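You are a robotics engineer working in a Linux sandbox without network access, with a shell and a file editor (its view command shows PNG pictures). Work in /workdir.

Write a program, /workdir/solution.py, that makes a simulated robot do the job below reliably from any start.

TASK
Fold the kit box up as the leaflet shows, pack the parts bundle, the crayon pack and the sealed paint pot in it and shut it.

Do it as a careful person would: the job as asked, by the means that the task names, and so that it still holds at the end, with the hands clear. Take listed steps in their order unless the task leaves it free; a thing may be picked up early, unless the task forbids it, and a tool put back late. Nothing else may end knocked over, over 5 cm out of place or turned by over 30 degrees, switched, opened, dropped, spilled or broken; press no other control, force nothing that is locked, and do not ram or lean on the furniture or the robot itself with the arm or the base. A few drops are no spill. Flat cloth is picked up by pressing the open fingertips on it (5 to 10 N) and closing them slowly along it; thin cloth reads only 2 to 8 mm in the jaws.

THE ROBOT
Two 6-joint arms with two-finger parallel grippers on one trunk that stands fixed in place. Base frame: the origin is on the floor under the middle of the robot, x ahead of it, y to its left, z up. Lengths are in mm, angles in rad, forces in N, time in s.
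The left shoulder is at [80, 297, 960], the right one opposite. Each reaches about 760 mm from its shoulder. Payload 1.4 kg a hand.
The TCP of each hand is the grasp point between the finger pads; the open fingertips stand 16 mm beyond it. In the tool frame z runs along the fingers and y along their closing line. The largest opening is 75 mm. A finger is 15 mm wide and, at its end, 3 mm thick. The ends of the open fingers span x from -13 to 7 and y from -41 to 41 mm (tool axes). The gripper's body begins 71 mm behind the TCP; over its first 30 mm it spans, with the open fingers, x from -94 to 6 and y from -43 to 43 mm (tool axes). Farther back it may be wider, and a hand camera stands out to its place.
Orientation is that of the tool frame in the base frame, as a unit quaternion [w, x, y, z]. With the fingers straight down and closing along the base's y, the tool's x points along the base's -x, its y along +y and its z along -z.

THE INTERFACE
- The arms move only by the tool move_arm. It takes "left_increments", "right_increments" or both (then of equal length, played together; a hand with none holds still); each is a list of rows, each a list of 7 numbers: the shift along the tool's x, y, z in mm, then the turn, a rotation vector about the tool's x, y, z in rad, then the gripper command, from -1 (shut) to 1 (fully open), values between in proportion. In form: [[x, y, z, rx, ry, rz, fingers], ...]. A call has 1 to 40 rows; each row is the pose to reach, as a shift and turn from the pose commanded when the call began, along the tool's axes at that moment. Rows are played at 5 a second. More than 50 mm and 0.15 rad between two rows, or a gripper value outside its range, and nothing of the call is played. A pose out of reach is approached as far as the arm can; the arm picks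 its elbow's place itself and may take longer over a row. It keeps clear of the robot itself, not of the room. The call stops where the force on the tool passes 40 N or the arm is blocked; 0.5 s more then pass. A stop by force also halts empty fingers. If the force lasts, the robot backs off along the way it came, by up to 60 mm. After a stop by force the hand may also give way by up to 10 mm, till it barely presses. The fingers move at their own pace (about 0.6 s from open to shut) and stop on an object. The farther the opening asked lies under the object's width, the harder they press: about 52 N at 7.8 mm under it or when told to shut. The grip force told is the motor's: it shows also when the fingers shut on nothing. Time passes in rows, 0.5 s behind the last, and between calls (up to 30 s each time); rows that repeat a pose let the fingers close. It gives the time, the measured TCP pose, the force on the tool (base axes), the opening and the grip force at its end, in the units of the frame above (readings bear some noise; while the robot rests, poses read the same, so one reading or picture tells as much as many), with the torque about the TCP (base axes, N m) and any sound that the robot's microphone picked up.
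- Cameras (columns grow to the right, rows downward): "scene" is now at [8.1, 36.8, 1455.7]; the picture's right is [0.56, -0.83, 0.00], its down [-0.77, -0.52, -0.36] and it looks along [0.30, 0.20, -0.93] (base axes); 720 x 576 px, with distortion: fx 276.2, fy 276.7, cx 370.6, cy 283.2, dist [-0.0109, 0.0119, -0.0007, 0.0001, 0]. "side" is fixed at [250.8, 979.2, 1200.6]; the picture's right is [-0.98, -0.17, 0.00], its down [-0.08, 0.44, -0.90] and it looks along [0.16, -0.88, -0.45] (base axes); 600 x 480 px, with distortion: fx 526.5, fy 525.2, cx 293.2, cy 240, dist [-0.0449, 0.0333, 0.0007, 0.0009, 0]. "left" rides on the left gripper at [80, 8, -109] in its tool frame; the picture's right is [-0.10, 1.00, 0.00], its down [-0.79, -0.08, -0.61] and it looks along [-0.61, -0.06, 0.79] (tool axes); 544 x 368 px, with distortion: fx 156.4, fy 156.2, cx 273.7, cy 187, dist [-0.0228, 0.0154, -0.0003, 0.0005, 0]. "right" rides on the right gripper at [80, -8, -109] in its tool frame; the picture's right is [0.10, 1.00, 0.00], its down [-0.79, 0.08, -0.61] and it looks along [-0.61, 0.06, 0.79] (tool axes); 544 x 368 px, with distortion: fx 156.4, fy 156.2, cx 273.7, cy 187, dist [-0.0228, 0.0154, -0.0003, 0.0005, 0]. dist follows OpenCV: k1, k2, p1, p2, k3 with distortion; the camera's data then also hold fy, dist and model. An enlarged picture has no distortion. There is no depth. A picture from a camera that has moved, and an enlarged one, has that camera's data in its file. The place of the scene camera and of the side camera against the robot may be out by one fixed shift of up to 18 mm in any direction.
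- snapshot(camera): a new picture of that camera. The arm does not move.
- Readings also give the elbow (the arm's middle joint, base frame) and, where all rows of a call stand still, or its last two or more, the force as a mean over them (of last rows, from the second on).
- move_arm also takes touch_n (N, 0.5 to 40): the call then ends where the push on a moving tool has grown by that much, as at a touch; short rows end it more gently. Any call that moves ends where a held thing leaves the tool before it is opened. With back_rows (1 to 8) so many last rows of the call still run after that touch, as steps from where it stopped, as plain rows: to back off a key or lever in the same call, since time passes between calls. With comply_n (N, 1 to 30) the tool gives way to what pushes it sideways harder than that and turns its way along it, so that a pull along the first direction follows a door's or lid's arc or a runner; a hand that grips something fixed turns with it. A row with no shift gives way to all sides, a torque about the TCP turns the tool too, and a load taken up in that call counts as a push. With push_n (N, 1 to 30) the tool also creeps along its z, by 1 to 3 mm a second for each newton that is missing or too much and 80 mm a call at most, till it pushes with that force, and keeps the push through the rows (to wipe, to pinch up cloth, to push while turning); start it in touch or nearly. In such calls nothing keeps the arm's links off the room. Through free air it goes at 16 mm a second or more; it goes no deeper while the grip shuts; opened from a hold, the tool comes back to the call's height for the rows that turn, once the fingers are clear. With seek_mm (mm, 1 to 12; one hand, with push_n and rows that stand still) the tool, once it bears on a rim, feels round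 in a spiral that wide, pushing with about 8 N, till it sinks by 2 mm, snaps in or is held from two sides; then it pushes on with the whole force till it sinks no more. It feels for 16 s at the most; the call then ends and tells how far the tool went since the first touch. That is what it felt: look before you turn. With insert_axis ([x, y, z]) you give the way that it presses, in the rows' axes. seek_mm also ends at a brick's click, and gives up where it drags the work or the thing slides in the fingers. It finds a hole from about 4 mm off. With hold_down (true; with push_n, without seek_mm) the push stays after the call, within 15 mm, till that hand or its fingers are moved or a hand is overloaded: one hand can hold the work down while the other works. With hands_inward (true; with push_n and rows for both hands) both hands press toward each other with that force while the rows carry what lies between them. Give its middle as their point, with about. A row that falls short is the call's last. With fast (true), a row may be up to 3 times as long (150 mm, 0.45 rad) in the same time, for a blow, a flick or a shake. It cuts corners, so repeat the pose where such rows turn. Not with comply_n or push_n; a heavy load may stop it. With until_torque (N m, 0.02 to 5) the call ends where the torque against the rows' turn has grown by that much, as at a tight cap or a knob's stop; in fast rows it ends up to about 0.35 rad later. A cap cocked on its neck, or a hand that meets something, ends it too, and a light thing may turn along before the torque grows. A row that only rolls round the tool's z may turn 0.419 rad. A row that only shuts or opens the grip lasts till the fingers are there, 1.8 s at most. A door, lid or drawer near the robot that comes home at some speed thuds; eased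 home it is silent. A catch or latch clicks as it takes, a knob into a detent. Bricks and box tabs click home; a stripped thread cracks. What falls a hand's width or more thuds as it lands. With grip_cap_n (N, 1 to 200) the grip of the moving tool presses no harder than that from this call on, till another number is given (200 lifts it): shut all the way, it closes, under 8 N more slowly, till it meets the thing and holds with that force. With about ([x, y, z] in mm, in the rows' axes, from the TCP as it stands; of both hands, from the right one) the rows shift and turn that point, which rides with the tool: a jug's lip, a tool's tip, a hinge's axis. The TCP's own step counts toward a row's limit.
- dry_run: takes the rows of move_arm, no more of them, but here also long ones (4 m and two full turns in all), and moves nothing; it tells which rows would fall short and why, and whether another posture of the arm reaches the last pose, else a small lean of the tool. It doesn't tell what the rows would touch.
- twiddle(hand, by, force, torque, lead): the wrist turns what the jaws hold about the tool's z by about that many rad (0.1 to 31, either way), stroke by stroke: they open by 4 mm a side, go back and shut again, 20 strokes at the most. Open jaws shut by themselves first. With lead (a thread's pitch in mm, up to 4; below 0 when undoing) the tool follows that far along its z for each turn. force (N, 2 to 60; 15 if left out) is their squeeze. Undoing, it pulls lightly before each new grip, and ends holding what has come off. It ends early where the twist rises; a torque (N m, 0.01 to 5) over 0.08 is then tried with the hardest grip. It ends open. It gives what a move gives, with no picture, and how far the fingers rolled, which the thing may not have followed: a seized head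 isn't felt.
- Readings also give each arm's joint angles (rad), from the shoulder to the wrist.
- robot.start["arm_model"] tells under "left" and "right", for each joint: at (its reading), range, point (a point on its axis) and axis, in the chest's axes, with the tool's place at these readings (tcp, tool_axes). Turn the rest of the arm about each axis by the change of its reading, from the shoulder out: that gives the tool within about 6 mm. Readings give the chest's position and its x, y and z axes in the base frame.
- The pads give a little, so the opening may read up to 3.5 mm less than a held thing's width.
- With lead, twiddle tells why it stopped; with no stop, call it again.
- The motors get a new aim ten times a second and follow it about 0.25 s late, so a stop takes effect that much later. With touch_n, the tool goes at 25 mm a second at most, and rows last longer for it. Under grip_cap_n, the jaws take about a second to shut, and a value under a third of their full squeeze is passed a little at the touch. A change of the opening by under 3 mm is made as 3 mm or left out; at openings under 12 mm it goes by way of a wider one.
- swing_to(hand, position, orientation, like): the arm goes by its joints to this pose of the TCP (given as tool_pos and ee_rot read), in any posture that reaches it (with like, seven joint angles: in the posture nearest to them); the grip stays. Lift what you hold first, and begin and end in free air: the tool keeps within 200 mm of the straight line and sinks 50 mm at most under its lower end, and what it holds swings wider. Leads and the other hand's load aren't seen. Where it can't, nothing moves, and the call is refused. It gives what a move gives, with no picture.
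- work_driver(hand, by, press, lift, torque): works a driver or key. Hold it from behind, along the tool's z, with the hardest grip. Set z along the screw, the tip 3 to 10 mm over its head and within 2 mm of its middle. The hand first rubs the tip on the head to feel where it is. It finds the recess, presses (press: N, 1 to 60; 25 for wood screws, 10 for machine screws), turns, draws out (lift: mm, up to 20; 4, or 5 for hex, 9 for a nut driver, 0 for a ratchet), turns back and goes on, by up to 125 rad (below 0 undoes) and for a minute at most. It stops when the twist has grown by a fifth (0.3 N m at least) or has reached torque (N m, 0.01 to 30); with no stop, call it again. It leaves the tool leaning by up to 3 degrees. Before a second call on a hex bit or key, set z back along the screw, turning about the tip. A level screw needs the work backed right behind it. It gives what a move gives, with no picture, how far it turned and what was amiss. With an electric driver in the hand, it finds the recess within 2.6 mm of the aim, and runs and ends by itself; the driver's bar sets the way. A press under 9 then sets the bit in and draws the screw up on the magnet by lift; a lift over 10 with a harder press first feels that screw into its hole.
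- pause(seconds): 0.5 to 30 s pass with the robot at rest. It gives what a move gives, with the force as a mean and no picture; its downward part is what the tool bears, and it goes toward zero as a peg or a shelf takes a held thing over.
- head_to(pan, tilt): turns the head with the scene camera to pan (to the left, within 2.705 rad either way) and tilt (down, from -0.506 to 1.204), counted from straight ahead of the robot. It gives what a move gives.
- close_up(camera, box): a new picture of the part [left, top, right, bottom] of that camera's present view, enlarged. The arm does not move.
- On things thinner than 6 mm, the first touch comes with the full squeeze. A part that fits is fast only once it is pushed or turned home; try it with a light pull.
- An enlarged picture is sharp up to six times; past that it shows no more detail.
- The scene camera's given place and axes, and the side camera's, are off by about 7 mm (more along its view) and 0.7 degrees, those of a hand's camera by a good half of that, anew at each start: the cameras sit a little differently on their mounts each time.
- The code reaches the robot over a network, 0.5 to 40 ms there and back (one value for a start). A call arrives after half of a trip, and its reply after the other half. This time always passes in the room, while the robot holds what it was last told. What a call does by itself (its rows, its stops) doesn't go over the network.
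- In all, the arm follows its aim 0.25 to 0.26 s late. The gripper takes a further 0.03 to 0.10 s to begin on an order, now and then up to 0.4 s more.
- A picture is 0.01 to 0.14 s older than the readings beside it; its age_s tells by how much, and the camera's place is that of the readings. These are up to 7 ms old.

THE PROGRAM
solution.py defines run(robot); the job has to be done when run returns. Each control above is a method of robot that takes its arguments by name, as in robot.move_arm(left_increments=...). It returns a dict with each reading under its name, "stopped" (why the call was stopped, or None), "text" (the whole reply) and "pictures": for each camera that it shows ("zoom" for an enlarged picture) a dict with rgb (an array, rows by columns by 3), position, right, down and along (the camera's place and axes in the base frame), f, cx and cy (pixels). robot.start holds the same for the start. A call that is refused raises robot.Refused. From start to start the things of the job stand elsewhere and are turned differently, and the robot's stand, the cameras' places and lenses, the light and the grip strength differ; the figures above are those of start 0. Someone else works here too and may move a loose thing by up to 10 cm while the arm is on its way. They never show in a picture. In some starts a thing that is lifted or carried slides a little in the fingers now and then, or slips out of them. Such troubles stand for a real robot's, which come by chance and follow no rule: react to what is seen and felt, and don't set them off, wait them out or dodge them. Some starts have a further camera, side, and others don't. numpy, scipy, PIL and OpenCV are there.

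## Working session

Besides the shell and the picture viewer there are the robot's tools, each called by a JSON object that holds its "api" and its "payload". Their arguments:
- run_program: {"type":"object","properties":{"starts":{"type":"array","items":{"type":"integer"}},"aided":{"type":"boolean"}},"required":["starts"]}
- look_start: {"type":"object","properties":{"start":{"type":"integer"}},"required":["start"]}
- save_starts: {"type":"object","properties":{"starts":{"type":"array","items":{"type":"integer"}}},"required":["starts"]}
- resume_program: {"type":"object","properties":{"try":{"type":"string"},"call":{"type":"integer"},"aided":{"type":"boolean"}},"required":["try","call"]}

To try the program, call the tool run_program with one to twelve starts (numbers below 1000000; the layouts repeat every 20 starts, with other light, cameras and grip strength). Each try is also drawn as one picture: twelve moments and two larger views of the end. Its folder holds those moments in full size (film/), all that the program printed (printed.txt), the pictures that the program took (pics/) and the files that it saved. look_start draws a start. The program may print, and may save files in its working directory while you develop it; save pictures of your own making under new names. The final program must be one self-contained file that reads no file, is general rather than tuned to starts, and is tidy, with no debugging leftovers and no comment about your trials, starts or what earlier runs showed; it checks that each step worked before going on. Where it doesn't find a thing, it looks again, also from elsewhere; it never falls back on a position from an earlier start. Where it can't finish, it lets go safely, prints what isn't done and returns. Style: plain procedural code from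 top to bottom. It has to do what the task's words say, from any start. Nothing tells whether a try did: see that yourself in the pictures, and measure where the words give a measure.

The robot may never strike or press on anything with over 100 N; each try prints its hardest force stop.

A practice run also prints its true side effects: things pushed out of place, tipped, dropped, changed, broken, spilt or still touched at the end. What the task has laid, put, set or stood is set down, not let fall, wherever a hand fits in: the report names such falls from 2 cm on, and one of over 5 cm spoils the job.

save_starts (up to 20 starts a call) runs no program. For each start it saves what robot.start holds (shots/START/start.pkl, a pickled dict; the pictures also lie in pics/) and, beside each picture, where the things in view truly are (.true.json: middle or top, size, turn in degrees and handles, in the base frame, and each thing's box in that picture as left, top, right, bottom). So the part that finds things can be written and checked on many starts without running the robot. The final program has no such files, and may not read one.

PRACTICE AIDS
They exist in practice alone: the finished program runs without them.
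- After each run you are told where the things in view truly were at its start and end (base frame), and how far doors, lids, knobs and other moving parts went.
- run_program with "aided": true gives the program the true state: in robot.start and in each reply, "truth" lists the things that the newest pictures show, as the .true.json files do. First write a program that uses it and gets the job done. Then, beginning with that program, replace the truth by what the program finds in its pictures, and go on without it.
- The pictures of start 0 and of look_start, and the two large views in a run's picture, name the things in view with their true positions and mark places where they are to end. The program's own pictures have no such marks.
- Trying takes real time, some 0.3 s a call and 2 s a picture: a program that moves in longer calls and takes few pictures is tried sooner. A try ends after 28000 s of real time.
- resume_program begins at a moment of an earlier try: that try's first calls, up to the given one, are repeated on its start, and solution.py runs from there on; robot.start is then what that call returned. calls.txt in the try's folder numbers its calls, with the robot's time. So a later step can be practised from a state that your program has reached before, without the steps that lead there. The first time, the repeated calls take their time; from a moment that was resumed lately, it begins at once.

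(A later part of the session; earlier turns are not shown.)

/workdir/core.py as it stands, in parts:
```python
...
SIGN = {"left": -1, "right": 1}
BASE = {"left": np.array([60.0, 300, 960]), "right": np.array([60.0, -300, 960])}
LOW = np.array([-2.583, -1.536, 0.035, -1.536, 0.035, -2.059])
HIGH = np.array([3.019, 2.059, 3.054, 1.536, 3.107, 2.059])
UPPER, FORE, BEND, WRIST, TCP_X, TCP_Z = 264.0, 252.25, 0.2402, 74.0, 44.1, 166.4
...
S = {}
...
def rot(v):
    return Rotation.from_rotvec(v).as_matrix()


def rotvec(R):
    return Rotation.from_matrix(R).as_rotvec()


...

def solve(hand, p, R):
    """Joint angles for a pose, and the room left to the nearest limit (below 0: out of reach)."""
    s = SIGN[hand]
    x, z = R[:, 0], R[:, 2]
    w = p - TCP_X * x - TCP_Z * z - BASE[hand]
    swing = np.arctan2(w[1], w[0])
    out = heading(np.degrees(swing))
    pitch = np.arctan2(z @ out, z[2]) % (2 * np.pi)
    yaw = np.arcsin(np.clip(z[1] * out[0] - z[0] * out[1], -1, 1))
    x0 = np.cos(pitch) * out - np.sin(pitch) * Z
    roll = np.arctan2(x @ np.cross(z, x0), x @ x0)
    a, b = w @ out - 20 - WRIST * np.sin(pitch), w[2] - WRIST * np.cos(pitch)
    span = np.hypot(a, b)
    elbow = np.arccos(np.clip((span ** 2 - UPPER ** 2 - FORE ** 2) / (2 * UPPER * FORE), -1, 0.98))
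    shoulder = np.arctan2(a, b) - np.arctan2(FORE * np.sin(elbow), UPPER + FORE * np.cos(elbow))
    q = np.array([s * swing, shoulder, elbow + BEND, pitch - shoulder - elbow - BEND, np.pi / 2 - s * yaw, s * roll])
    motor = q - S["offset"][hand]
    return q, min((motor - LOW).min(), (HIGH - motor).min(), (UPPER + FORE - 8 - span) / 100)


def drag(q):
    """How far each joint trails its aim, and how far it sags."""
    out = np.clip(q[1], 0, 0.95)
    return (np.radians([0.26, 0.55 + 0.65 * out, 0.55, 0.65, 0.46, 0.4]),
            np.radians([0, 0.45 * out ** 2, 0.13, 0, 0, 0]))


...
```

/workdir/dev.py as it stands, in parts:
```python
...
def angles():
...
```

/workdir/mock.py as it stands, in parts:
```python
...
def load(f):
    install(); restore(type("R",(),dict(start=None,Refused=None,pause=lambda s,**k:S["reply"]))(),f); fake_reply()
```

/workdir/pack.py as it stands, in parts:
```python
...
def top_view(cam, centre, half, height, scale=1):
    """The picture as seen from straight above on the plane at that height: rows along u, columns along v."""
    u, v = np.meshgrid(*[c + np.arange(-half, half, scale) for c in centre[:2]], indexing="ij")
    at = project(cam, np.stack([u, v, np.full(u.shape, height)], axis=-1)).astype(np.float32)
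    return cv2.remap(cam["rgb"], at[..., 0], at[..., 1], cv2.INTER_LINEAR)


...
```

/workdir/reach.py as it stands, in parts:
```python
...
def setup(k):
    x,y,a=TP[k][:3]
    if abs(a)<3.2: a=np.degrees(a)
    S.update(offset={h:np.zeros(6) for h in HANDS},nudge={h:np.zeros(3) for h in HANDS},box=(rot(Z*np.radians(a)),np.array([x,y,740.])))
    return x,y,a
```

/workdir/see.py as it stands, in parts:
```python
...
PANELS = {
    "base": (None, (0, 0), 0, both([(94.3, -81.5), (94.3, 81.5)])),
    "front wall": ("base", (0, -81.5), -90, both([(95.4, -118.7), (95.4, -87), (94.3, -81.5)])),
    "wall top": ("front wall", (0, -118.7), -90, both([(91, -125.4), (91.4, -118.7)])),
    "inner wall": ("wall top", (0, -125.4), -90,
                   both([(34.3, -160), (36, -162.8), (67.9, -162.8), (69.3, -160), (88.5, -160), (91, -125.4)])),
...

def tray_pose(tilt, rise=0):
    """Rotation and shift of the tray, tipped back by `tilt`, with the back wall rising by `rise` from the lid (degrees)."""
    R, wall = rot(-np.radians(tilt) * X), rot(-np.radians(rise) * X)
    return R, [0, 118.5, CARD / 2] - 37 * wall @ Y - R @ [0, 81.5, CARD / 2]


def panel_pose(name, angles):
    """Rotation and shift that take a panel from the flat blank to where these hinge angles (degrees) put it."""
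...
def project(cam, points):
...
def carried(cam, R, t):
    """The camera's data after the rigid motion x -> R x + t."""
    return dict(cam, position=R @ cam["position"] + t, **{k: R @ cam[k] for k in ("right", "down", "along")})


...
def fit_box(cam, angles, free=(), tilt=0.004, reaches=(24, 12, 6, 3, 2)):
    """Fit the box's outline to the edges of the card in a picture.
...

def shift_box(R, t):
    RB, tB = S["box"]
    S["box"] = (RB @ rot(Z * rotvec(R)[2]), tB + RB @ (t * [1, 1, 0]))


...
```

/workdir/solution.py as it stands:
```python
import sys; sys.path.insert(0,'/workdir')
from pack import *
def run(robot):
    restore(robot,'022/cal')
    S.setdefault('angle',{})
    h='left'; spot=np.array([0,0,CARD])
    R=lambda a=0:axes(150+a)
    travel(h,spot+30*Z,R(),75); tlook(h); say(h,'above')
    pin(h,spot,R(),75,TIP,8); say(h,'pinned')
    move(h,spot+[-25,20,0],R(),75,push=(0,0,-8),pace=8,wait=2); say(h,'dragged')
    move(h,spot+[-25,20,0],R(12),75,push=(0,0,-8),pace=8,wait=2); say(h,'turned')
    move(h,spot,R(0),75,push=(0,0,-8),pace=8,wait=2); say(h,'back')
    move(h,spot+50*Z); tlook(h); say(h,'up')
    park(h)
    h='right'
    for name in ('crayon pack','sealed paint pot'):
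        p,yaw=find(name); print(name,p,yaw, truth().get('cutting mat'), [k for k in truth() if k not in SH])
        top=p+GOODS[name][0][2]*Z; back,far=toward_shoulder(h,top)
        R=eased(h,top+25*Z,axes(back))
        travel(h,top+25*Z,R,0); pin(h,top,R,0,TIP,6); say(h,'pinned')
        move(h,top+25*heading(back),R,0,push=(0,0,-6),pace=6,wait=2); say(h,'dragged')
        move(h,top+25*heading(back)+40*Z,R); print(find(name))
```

```bash
cd /workdir && cp see.py see_v1.py && cp core.py core_v1.py && cp pack.py pack_v1.py && python3 - <<'E'
s=open('core.py').read()
a=s.index('def solve('); b=s.index('def drag(')
s=s[:a]+'''def solve(hand, p, R):
    """Joint angles for a pose or an array of poses, and the room left to the nearest limit (below 0: out of reach)."""
    s, dot = SIGN[hand], lambda a, b: (a * b).sum(axis=-1)
    x, z = R[..., 0], R[..., 2]
    w = p - TCP_X * x - TCP_Z * z - BASE[hand]
    swing = np.arctan2(w[..., 1], w[..., 0])
    out = np.stack([np.cos(swing), np.sin(swing), 0 * swing], axis=-1)
    pitch = np.arctan2(dot(z, out), z[..., 2]) % (2 * np.pi)
    yaw = np.arcsin(np.clip(np.cross(out, z)[..., 2], -1, 1))
    x0 = np.cos(pitch)[..., None] * out - np.sin(pitch)[..., None] * Z
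    roll = np.arctan2(dot(x, np.cross(z, x0)), dot(x, x0))
    a, b = dot(w, out) - 20 - WRIST * np.sin(pitch), w[..., 2] - WRIST * np.cos(pitch)
    span = np.hypot(a, b)
    elbow = np.arccos(np.clip((span ** 2 - UPPER ** 2 - FORE ** 2) / (2 * UPPER * FORE), -1, 0.98))
    shoulder = np.arctan2(a, b) - np.arctan2(FORE * np.sin(elbow), UPPER + FORE * np.cos(elbow))
    q = np.stack([s * swing, shoulder, elbow + BEND, pitch - shoulder - elbow - BEND, np.pi / 2 - s * yaw, s * roll], axis=-1)
    motor = q - S["offset"][hand]
    return q, np.minimum(np.minimum(motor - LOW, HIGH - motor).min(axis=-1), (UPPER + FORE - 8 - span) / 100)


'''+s[b:]
open('core.py','w').write(s)
s=open('see.py').read()
a=s.index('def shift_box(')
s=s[:a]+'''def top_view(cam, centre, half, height, cell):
    """The picture as seen from straight above on the plane at that height: rows along u, columns along v."""
    u, v = np.meshgrid(*[c + np.arange(-half, half, cell) for c in centre[:2]], indexing="ij")
    at = project(cam, np.stack([u, v, np.full(u.shape, height)], axis=-1)).astype(np.float32)
    return cv2.remap(cam["rgb"], at[..., 0], at[..., 1], cv2.INTER_LINEAR)


def tints(rgb):
    """Red over green, green over blue, and brightness, as logarithms."""
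    r, g, b = np.log(cv2.GaussianBlur(rgb.astype(np.float32), (0, 0), 0.8) + 8).transpose(2, 0, 1)
    return np.stack([r - g, g - b, g], axis=-1)


def colours(cam, centre, half, height=0.0, cell=1):
    """Which cells of the top view have each of the colours, judged against the table's blue."""
    whole = tints(cam["rgb"]).reshape(-1, 3)
    blue = whole[(whole[:, 0] + whole[:, 1] < -0.2) & (whole[:, 1] < -0.02)]
    tint = tints(top_view(cam, centre, half, height, cell)) - (np.median(blue, axis=0) if len(blue) > 500 else BLUE)
    nearest = np.linalg.norm(tint[..., None, :2] - list(TINTS.values()), axis=-1).argmin(axis=-1)
    return {name: (nearest == k) & (tint[..., 2] > (0.1 if name == "white" else -1.0)) for k, name in enumerate(TINTS)}


def corners(angles):
    """Each panel's corners, with the box folded to these angles."""
    return [np.pad(outline, ((0, 0), (0, 1))) @ R.T + t for name, (_, _, _, outline) in PANELS.items()
            for R, t in [panel_pose(name, angles)]]


def search_box(cam, angles, within, turns):
    """The turn and shift with which the box's outline best parts card from table, and how well it does."""
    cell, half = 4, 360
    seen = colours(cam, np.zeros(3), half + within, cell=cell)
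    image = np.float32(seen["card"]) - (seen["table"] | seen["board"])
    eye, band, found = cam["position"], np.ones((7, 7)), []
    for turn in np.radians(turns):
        mask = np.zeros((2 * half // cell,) * 2, np.float32)
        for points in corners(angles):
            points = points @ rot(turn * Z).T
            flat = eye[:2] + (points - eye)[:, :2] * eye[2] / np.maximum(eye[2] - points[:, 2:], 0.3 * eye[2])
            cv2.fillPoly(mask, [((flat[:, ::-1] + half) / cell).round().astype(np.int32)], 1)
        match = cv2.matchTemplate(image, 2 * mask - cv2.erode(mask, band) - cv2.dilate(mask, band), cv2.TM_CCORR)
        found.append((match.max(), turn, *(np.array(np.unravel_index(match.argmax(), match.shape)) * cell - within)))
    score, turn, u, v = max(found)
    return rot(turn * Z), np.array([u, v, 0.0]), score


'''+s[a:]
s=s.replace('''

def tray_pose(''','''
# The table's tint, and the tints of all that lies on it against the table's.
BLUE = (-0.145, -0.14, 4.9)
TINTS = {"table": (0, 0), "board": (-0.03, 0.26), "white": (0.165, 0.2), "card": (0.315, 0.44),
         "yellow": (0.22, 0.9), "orange": (0.75, 0.65)}


def tray_pose(''',1)
open('see.py','w').write(s)
E
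cat > t14.py <<'E'
from t7 import *
import time
ims=[]
pal={'table':(200,120,60),'board':(0,140,0),'white':(255,255,255),'card':(90,150,200),'yellow':(0,255,255),'orange':(0,60,255)}
for k in range(20):
    x,y,a=setup(k); st=pickle.load(open(f'shots/{k}/start.pkl','rb')); c=np.array([380,140,740.])
    cam=carried(st['pictures']['scene'],np.eye(3),-c); t0=time.time()
    R,t,sc=search_box(cam,{},280,range(0,360,5)); t1=time.time()-t0
    R2,t2,_,n=fit_box(carried(cam,R.T,-R.T@t),{})
    print(k,(t+c)[:2]-(x,y),round(np.degrees(rotvec(R)[2])-a),round(sc),'fit',(c+t+R@t2)[:2]-(x,y),'%.1f'%(np.degrees(rotvec(R@R2)[2])-a),n,'%.1fs'%t1)
    if k%2==0:
        m=colours(cam,np.array([80,0]),450,cell=3); im=np.zeros(m['card'].shape+(3,),np.uint8)
        for n_,v in m.items(): im[v]=pal[n_]
        ims.append(im[::-1,::-1])
cv2.imwrite('pics/m.png',np.vstack([np.hstack(ims[i:i+5]) for i in (0,5)]))
E
python3 t14.py; cat t9.py
```

```text
0 [ 8.4 12.3] -3 1570 fit [4.  7.3] -0.8 80 0.4s
1 [12.7  3.8] -2 1464 fit [ 9.5 -2.9] -0.4 75 0.3s
2 [10.5  1.2] -2 1143 fit [14.  -1.4] -0.0 71 0.3s
3 [8.5 6.2] -3 1382 fit [7.7 4.4] -2.0 51 0.3s
4 [12.6  3. ] 1 1800 fit [10.3 -3.2] 0.2 82 0.4s
5 [ 8.3 13.1] 0 1432 fit [9.1 9.1] 0.3 93 0.4s
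6 [ 9.4 -4.5] -3 1748 fit [10.1 -8.3] -1.6 80 0.3s
7 [11.6  0.9] 1 1648 fit [3.6 2.9] -0.7 77 0.3s
8 [19.1 10.6] 1 1612 fit [17.8  5.9] 0.1 92 0.3s
9 [ 6.6 -2.6] -2 1476 fit [ 3.8 -1.2] -0.6 77 0.3s
10 [12.4 18.9] 0 1881 fit [ 9.2 17.7] 0.2 75 0.3s
11 [24.   5.3] 1 1492 fit [20.3 -0.6] -1.1 66 0.3s
12 [16.7 13. ] 2 1534 fit [8.8 4.9] -0.5 93 0.3s
13 [14.8  5.9] 1 1395 fit [12.2  2.2] 0.4 80 0.3s
14 [31.2 -5.4] 2 1325 fit [29.5 -8.6] -2.0 67 0.3s
15 [1.6 2. ] 1 1739 fit [-3.4  2.2] -0.7 186 0.3s
16 [ 1.2 -1.3] 1 1337 fit [ 0.2 -4.4] -0.6 126 0.3s
17 [-3.9  6.7] -1 1476 fit [-3.1  4.8] -0.3 88 0.3s
18 [7.9 2.1] 0 1530 fit [ 5.6 -3.9] -0.9 78 0.3s
19 [18.1 -9.3] -1 1832 fit [15.8 -9.4] -0.1 142 0.3s
from t7 import *
from pack import *
import time
o=pickle.load(open('runs/077_start18/goods.pkl','rb'))
for name,(c,z,(p,yaw)) in o.items():
    for cam in (c,z):
        t=time.time(); r=locate(cam,name,p*[1,1,0]+7*Z,60,True); print(name,r and (r[0]-p,round((r[1]-yaw+90)%180-90,1)),'%.2f %.2fs'%(S['match'],time.time()-t))
for k in range(20):
    setup(k); d=things(k); st=pickle.load(open(f'shots/{k}/start.pkl','rb')); s=''; t=time.time()
    cam=carried(st['pictures']['scene'],np.eye(3),-740*Z)
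    for name in GOODS:
        r=locate(cam,name,np.array([580,-50,7.]),230)
        s+=' | '+(f"{(r[0]-d[name]['centre'])[:2].round()} {(r[1]-d[name]['yaw']+90)%180-90:.0f} {S['match']:.2f}" if r else '-')
    print(k,s,'%.1fs'%(time.time()-t))
```

View /workdir/pics/m.png

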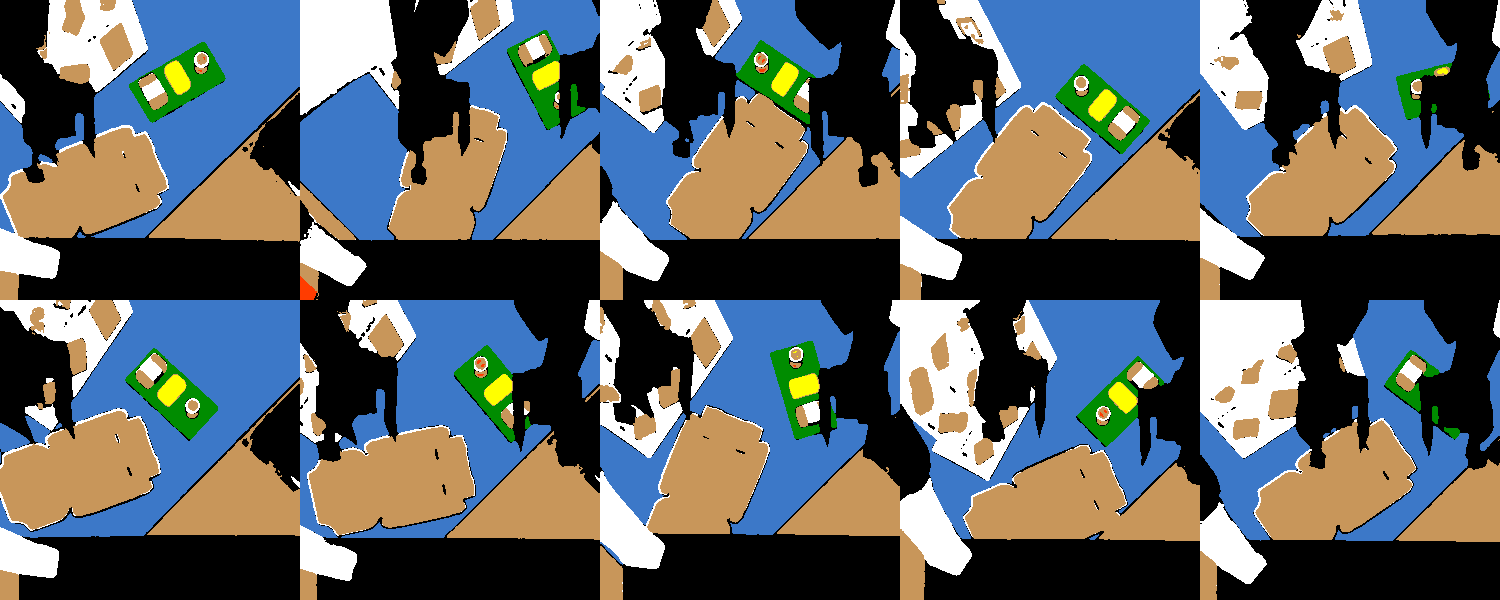

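```bash
cd /workdir && for r in 061 062 063 064 065 066 067 068; do echo "== $r"; sed -n '4,30p' runs/${r}_*/solution.py | cut -c1-190; done; grep -E "eased|look|off|over|top|out|die|closed|squeeze|upright|down" runs/061_*/printed.txt | cut -c1-150 | head -50
```

```text
== 061
    restore(robot,'022/cal')
    fold_up('left','left side'); fold_up('left','right side'); keep('sides')
    if min(truth()[k+' side']['now'] for k in HANDS)<80: return
    fold_front_ear('left','left'); fold_front_ear('left','right'); keep('ears')
    if truth()['right front ear']['now']<65: return
    hold_side(); raise_front()
    if truth()['front wall']['now']>40: roll_over()
    keep()
== 062
    restore(robot,'061/state')
    hand,R='right',facing(0,10); c=(6,0,16)
    print(S['reply']['text'][:120], S['reply'].keys())
    for w in (12,16,24,40):
        move(hand,[-22,-80,8],R,w,c,wait=3); say(hand,f'open {w}',c)
    pic((0,-80,30),90)
== 063
    restore(robot,'061/state')
    hand,R='right',facing(0,10); c=(6,0,16)
    follow(hand,step([-22,-82,8],R,30,c,wait=3),step([-22,-82,55],R,30,c),step([-22,-79,52],R,0,c,wait=2)); settle(hand); say(hand,'above',c)
    move(hand,[-22,-79,39],R,0,c,pace=3); say(hand,'touch',c)
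    for f in (8,15,22,28):
        move(hand,[-22,-79,39],R,0,c,(0,0,-f),pace=5,wait=3); say(hand,f'press {f}',c)
    print(S['reply']['text'][:60])
    move(hand,[-22,-79,60],R,0,c,wait=5); say(hand,'off',c)
    keep()
== 064
    p0,R0=chain(hand,S['aim'][hand])[:2]
    rows=[[*(R0.T@(p-p0)).tolist(),*rotvec(R0.T@R).tolist(),0.0] for p,R in poses]
    return S['robot'].dry_run(**{hand+'_increments':rows})['text']
def run(robot):
    restore(robot,'063/state')
    move('right',[-60,-100,120],pace=40); park('right')
    p,R=tipped(0,out=0)['p'],tipped(0,out=0)['R']
    follow('left',step(p,R,40,wait=3),step(p-60*R[:,2],R,40)); say('left','free')
    S['angle'].update({'front wall':90,'wall top':85,'inner wall':95,'left front ear':90,'right front ear':90,'left side':90,'right side':90})
    for which in ('left','right'): fold_ear('left',which,'back')
    pic((0,40,20),110)
    keep('back')
    print(probe('left',[(np.array([x,100,760.]),axes(90)) for x in range(300,100,-10)]))
== 065
    band,sag=drag(S['goal'][h]); q=true_joints(h); tcp,R,pts,sp=chain(h,q)
    J=np.cross(sp,tcp+R@np.array(tip)-pts)/1000
    tau=(S['aim'][h]+sag-read_joints(h))*STIFF
    F=np.linalg.lstsq(J/ (band*STIFF)[:,None],tau/(band*STIFF),rcond=None)[0]
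    print(tag,where(h,tip),'F',(S['box'][0].T@S['reply'][h+'_wrist_force']).round(0),'mine',(S['box'][0].T@F).round(0),'err',np.degrees(q-S['goal'][h]),'fric',((tau-J@F)/STIFF/band).round(1)
def run(robot):
    restore(robot,'064/back'); h='left'
    R=axes(83,14,-7)@rot(-np.radians(20)*Y); w=73; tip=np.add(inner_tip(1,w),[6,0,0]); spot=np.array([-10,105,CARD])
    travel(h,spot+50*Z,R,w,tip)
    move(h,spot+5*Z,R,w,tip,pace=12); dump('above',tip)
    settle(h); dump('settle',tip)
    move(h,spot-2*Z,R,w,tip,pace=3); dump('touch',tip)
    for f in (4,8,16,27):
        move(h,spot,R,w,tip,(0,0,-f),pace=4); dump(f'push{f}',tip)
    print(np.degrees(S['goal'][h]),np.degrees(S['load'][h]/STIFF),np.degrees(S['lead'][h]))
    move(h,spot,R,w,tip,(0,0,-27),wait=10); dump('wait',tip)
    move(h,spot,R,w,tip,pace=15); dump('unload',tip)
    move(h,spot+30*Z,R,w,tip,pace=15); dump('up',tip)
== 066
    restore(robot,'063/state')
    move('right',[-60,-100,120],pace=40); park('right')
    p,R=tipped(0,out=0)['p'],tipped(0,out=0)['R']
    follow('left',step(p,R,40,wait=3),step(p-60*R[:,2],R,40)); say('left','free')
    S['angle'].update({'front wall':90,'wall top':85,'inner wall':95,'left front ear':90,'right front ear':90,'left side':90,'right side':90})
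    for which in ('left','right'): fold_ear('left',which,'back')
    pic((0,40,20),110)
    keep('back')
== 067
    restore(robot,'063/state')
    move('right',[-60,-100,120],pace=40); park('right')
    p,R=tipped(0,out=0)['p'],tipped(0,out=0)['R']
    follow('left',step(p,R,40,wait=3),step(p-60*R[:,2],R,40)); say('left','free')
    S['angle'].update({'front wall':90,'wall top':85,'inner wall':95,'left front ear':90,'right front ear':90,'left side':90,'right side':90})
    keep('free')
    hand='left'; flip=np.array([-1,1]); pivot, lean, path = EAR_PATHS['back']
    spot, poses = np.array([*(flip * (np.array([-94, 78.1]) + pivot)), CARD]), []
    for x, y, tilt in path:
        d = flip * np.subtract(pivot, (x, y))
        way, w = np.degrees(np.arctan2(d[1], d[0])), np.hypot(*d) / np.cos(np.radians(lean)) - 1.6
        poses.append((axes(way + 90 * flip[0], lean, way) @ rot(-np.radians(tilt) * Y), w, np.add(inner_tip(flip[0], w), [min(tilt, 6), 0, 0])))
    travel(hand, spot + 50 * Z, *poses[0]); tlook(hand)
    pin(hand, spot, *poses[0], 16); say(hand, "pin", poses[0][2])
    for k in range(1,7):
        follow(hand, step(spot, *poses[k], (0, 0, -16), pace=15), grip_cap_n=200); say(hand, f"sweep{k}", poses[k][2])
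        if k in (3,5,6): pic((75,100,20),50); robot.close_up(camera='left',box=[184,120,364,242])
== 068
    restore(robot,'067/free')
    for which in ('left','right'): fold_ear('left',which,'back')
    keep('back')
  look 103 [-0.6 -2.2  0.6] -0.2 
   ! stopped in row 4 (left hand): the held thing left the tool; the commanded pose is now the measured one []
over l [-76.1  -0.3  23.6] lean [39.  0.] F [-3.  4.  2.] w1.9 g58 LS=128 box 379,122,742 35 t0
off l [-96.9  -0.5  58.9] lean [-10.   0.] F [ 1.  0. -3.] w43.7 g0 LS=68 box 378,122,742 35 t0
  look 100 [ 5.2 -2.7  0.3] 0.4 LS=60
over l [-73.8  -1.   12.8] lean [45. -0.] F [-9.  8. 10.] w2.3 g58 LS=135 box 385,126,741 36 t0
off l [-92.2  -1.7  61.2] lean [2. 0.] F [ 1. -1. -3.] w40.3 g0 LS=84 LFE=-1 LBE=-1 box 382,126,742 36 t0
  look 97 [4.4 0.4 0.2] 0.4 LS=77
  look 99 [-0.3  4.7 -0.9] 0.2 
over l [78.1 -4.3 26.7] lean [-41.   1.] F [ 1. -1.  4.] w1.9 g58 RS=129 box 390,126,741 36 t0
off l [99.6  0.1 59.3] lean [10.  1.] F [-4.  5. -3.] w44.5 g0 RS=68 box 389,126,741 35 t0
  look 96 [ 2.5 -4.3  0.2] -0.5 RS=61
over l [76.3 -3.1 16.1] lean [-46.   1.] F [ 1.  1. 12.] w1.9 g58 RS=136 box 390,124,741 35 t0
off l [94.5  0.6 62.8] lean [-2.  0.] F [ 1.  0. -3.] w39.9 g0 RS=86 RFE=-10 RBE=-10 box 387,124,742 35 t0
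  look 94 [0.8 0.1 1.1] -0.3 RS=84
  look 70 [ 0.1 -6.5  0.1] -0.0 LS=76
off l [-54.7 -96.6  55.4] lean [5. 2.] F [-1.  1. -3.] w27.4 g0 LFE=70 box 384,120,742 35 t0
  look 63 [-0.6 -0.7  0.1] 0.2 LS=67 LFE=70
  look 67 [-2.3  0.6 -0. ] -0.3 RS=82
off l [ 52.7 -96.7  55.9] lean [-5.  2.] F [-0.  0. -3.] w27.0 g0 RFE=74
  look 61 [-0.8 -3.7  0.1] 0.2 RS=72 RFE=72
  look 73 [ 4.5  6.7 -0.7] 0.5 RS=79
down l [98.8 50.   8.5] lean [17. 23.] F [-6.  6.  7.] w2.3 g58 WT=7 box 394,122,749 34 t4
upright l [94.8 49.7 10.1] lean [-1. 23.] F [ 4. -0.  9.] w2.3 g58 RS=92 RFE=89 FW=79 IW=5 box 396,121,744 34 t1
over [ 1. -3.  3.] r [-25.6 -79.9  66.1] lean [-10.  -1.] F [-2. -3. -3.] w39.9 g0 LFE=90 FW=90 WT=5 box 395,122,745 34 t2
over [ 1. -2.  1.] r [-25.6 -80.6  67.6] lean [-10.  -1.] F [-1. -2. -3.] w39.9 g0 
over [4. 0. 5.] r [-28.6 -72.4  61.9] lean [-9. -0.] F [-13.  -7.   1.] w39.5 g0 LFE=92 RFE=93 WT=11 IW=8 box 394,122,742 34 t1
over [4. 1. 5.] r [-28.7 -73.   62.6] lean [-8. -0.] F [-15.  -7.  -1.] w39.5 g0 
over [4. 7. 2.] r [-28.7 -71.7  61.3] lean [-8.  1.] F [-9. -6.  2.] w39.5 g0 
over [3. 5. 2.] r [-28.4 -69.7  61.5] lean [-7.  1.] F [-11.  -7.   3.] w39.5 g0 RFE=99 WT=13 IW=10
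top [ 2.  0. -1.] r [-27.5 -65.3  54.3] lean [-7.  2.] F [-4. -5.  9.] w39.5 g0 LFE=96 RFE=101 WT=26 IW=11 box 394,123,741 34 t0
top [ 2. -3.  0.] r [-26.9 -61.6  44.6] lean [-7.  2.] F [-4. -3. 13.] w39.5 g0 LFE=102 WT=51 IW=15
top [ 2. -3.  0.] r [-27.  -61.9  44.8] lean [-6.  1.] F [-3. -1. 14.] w39.9 g0 
top [ 2. -3.  1.] r [-26.9 -62.   44.5] lean [-6.  0.] F [-8. -2. 13.] w39.9 g0 WT=52
top [ 2. -2. -3.] r [-26.9 -63.4  42.1] lean [-6. -0.] F [-1. -1. 16.] w39.9 g0 LS=78 WT=54 IW=17
top [ 2. -2. -1.] r [-26.7 -63.1  40.2] lean [-5. -0.] F [-7. -0. 17.] w39.9 g0 WT=57 IW=19
KEEP over call 144
out [ 2.  5. -3.] r [-26.9 -61.4  40.6] lean [-5. -0.] F [-15.  -4.  13.] w36.9 g0 LS=80 RFE=98 WT=60
out [ 1.  5. -3.] r [-26.1 -60.5  40.5] lean [-5.  0.] F [-4. -3. 12.] w36.9 g0 
die [ 1.  7. -8.] r [-25.7 -61.8  36.1] lean [-5.  1.] F [-6. -1. 16.] w33.8 g0 LS=85 RFE=94 WT=72 IW=21
die [0. 5. 1.] r [-25.2 -60.5  27.2] lean [-5.  2.] F [-3. -1. 14.] w33.8 g0 LS=91 LFE=94 WT=99 IW=23
die [-9. -2. 18.] r [-16.4 -55.   -0.3] lean [-7.  2.] F [-3. -0.  8.] w27.4 g3 LFE=93 RFE=92 IW=52 box 395,122,741 34 t0
die [-10.  -1.  16.] r [-15.4 -55.7   2.1] lean [-8.  2.] F [15.  3.  1.] w27.4 g4 LFE=90 RFE=91
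die [-8.  0.  7.] r [-17.3 -59.4   3.6] lean [-9.  1.] F [12.  0. -2.] w23.9 g16 WT=96 IW=59 box 394,122,742 34 t0
die [-5.  1.  5.] r [-20.2 -59.6   6. ] lean [-10.   1.] F [18.  1. -5.] w23.9 g15  box 393,119,743 33 t1
KEEP die call 153
   ! stopped in row 13 (right hand): the held thing left the tool; the commanded pose is now the measured one []
closed r [-21.6 -82.    1. ] lean [-11.  -0.] F [7. 0. 3.] w9.9 g5 LS=88 WT=78 IW=102 box 393,118,741 34 t0
squeeze r [-21.6 -82.4   1. ] lean [-11.  -0.] F [ 2. -1.  3.] w8.4 g58 
```

```bash
cd /workdir && cut -c1-170 runs/062_*/printed.txt | grep -E "open|SOUND"; cut -c1-170 runs/063_*/printed.txt; grep -E "eased|look|pinch|over|off" runs/074_*/printed.txt | cut -c1-150 | head; grep -E "wall|slid|tipped|back|left" runs/072_*/printed.txt | cut -c1-160; grep -E "off|look" runs/068_*/printed.txt | cut -c1-160
```

```text
open 12 r [-22.1 -82.6   8.3] lean [-10.  -0.] F [-7. -3.  0.] w12.5 g0 IW=100 box 393,118,742 34 t0
open 16 r [-21.5 -83.    7.6] lean [-10.  -0.] F [1. 1. 1.] w15.6 g0 
open 24 r [-22.7 -82.1   7.6] lean [-10.  -0.] F [-5. -2. -0.] w24.3 g0 
open 40 r [-22.7 -82.8   7.6] lean [-10.  -0.] F [-1. -2.  0.] w39.5 g0 WT=80 box 393,118,741 34 t0
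above r [-22.8 -78.8  49.7] lean [-10.   0.] F [ 4. -1.  0.] w0.0 g39 IW=99 box 393,116,742 34 t0
touch r [-21.8 -77.9  40.1] lean [-10.   0.] F [-0.  0.  3.] w0.0 g39 WT=79
press 8 r [-29.5 -77.2  18.7] lean [-8. -0.] F [2. 0. 3.] w0.0 g38 
   SOUND ['heard: click, click'] []
press 15 r [-39.5 -72.    0.5] lean [-6. -1.] F [-2.  0.  5.] w0.0 g39  box 393,115,742 34 t0 heard: click, click
press 22 r [-40.1 -72.1  -0.9] lean [-6. -1.] F [-2.  1. 12.] w0.0 g39 
press 28 r [-40.4 -71.2  -2.3] lean [-6. -1.] F [ 4.  3. 18.] w0.0 g39 
clock: 262.0
left_tool_pos: [436.1, 214.9, 770.4]
left_ee_ro
off r [-20.2 -77.4  64.9] lean [-11.  -0.] F [ 4.  1. -1.] w0.0 g39 IW=98
KEEP state call 168
pinch l [  0.6 229.  139.2] lean [-0. 45.] F [1. 0. 2.] w2.3 g59  box 462,36,742 33 t0
off l [  0.8 266.   49.1] lean [-0. -8.] F [ 1. -1. -2.] w55.9 g0 FL=19 box 477,10,780 34 t28
  look 98 [ -1.1 -17.4   0. ] -0.6 BW=33 LID=5 FL=19
wall l [ 91.9 -15.8   6.8] lean [  1. -11.] F [-1.  2. -0.] w1.9 g58  box 393,122,744 34 t1
slid l [  94.5 -100.3   76.5] lean [-0. 18.] F [-7. 13. -1.] w1.9 g58 BW=8 LID=18 box 443,52,806 33 t29
tipped l [ 90.1 103.   99.9] lean [ 1. 83.] F [-0.  2. 12.] w1.9 g58 LBE=108 RBE=108 BW=92 LID=8 box 399,114,828 32 t93
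back l [93.6 -4.9 58.1] lean [-0. 16.] F [-6. 11. -1.] w1.9 g58 LBE=94 RBE=94 BW=40 box 450,40,787 33 t26
left l [93.1  4.3 97.7] lean [-0. 16.] F [  6. -11.  -0.] w39.9 g0  box 456,32,741 33 t0
Traceback (most recent call last):
core.Stuck: the left hand can't reach [ 93.   4. 190.] [ 0.4  1.   0.4  1.4  1.4 -0.5]
  look 116 [ 4.  -8.1  0.5] -1.4 LS=83
off l [-55.3  78.   58.5] lean [21. 18.] F [-1. -1. -4.] w27.7 g0 LBE=95 box 395,119,742 34 t0
  look 139 [-1.5  3.1  0.9] 0.3 LS=85 LBE=93
  look 120 [-0.1  0.1 -0.4] 0.3 RS=88
off l [56.8 79.9 57. ] lean [-21.  17.] F [ 1.  1. -4.] w27.4 g0 RBE=95 box 397,124,741 34 t0
  look 130 [ 1.  -0.1  0.6] -0.6 RS=86 RBE=93
```

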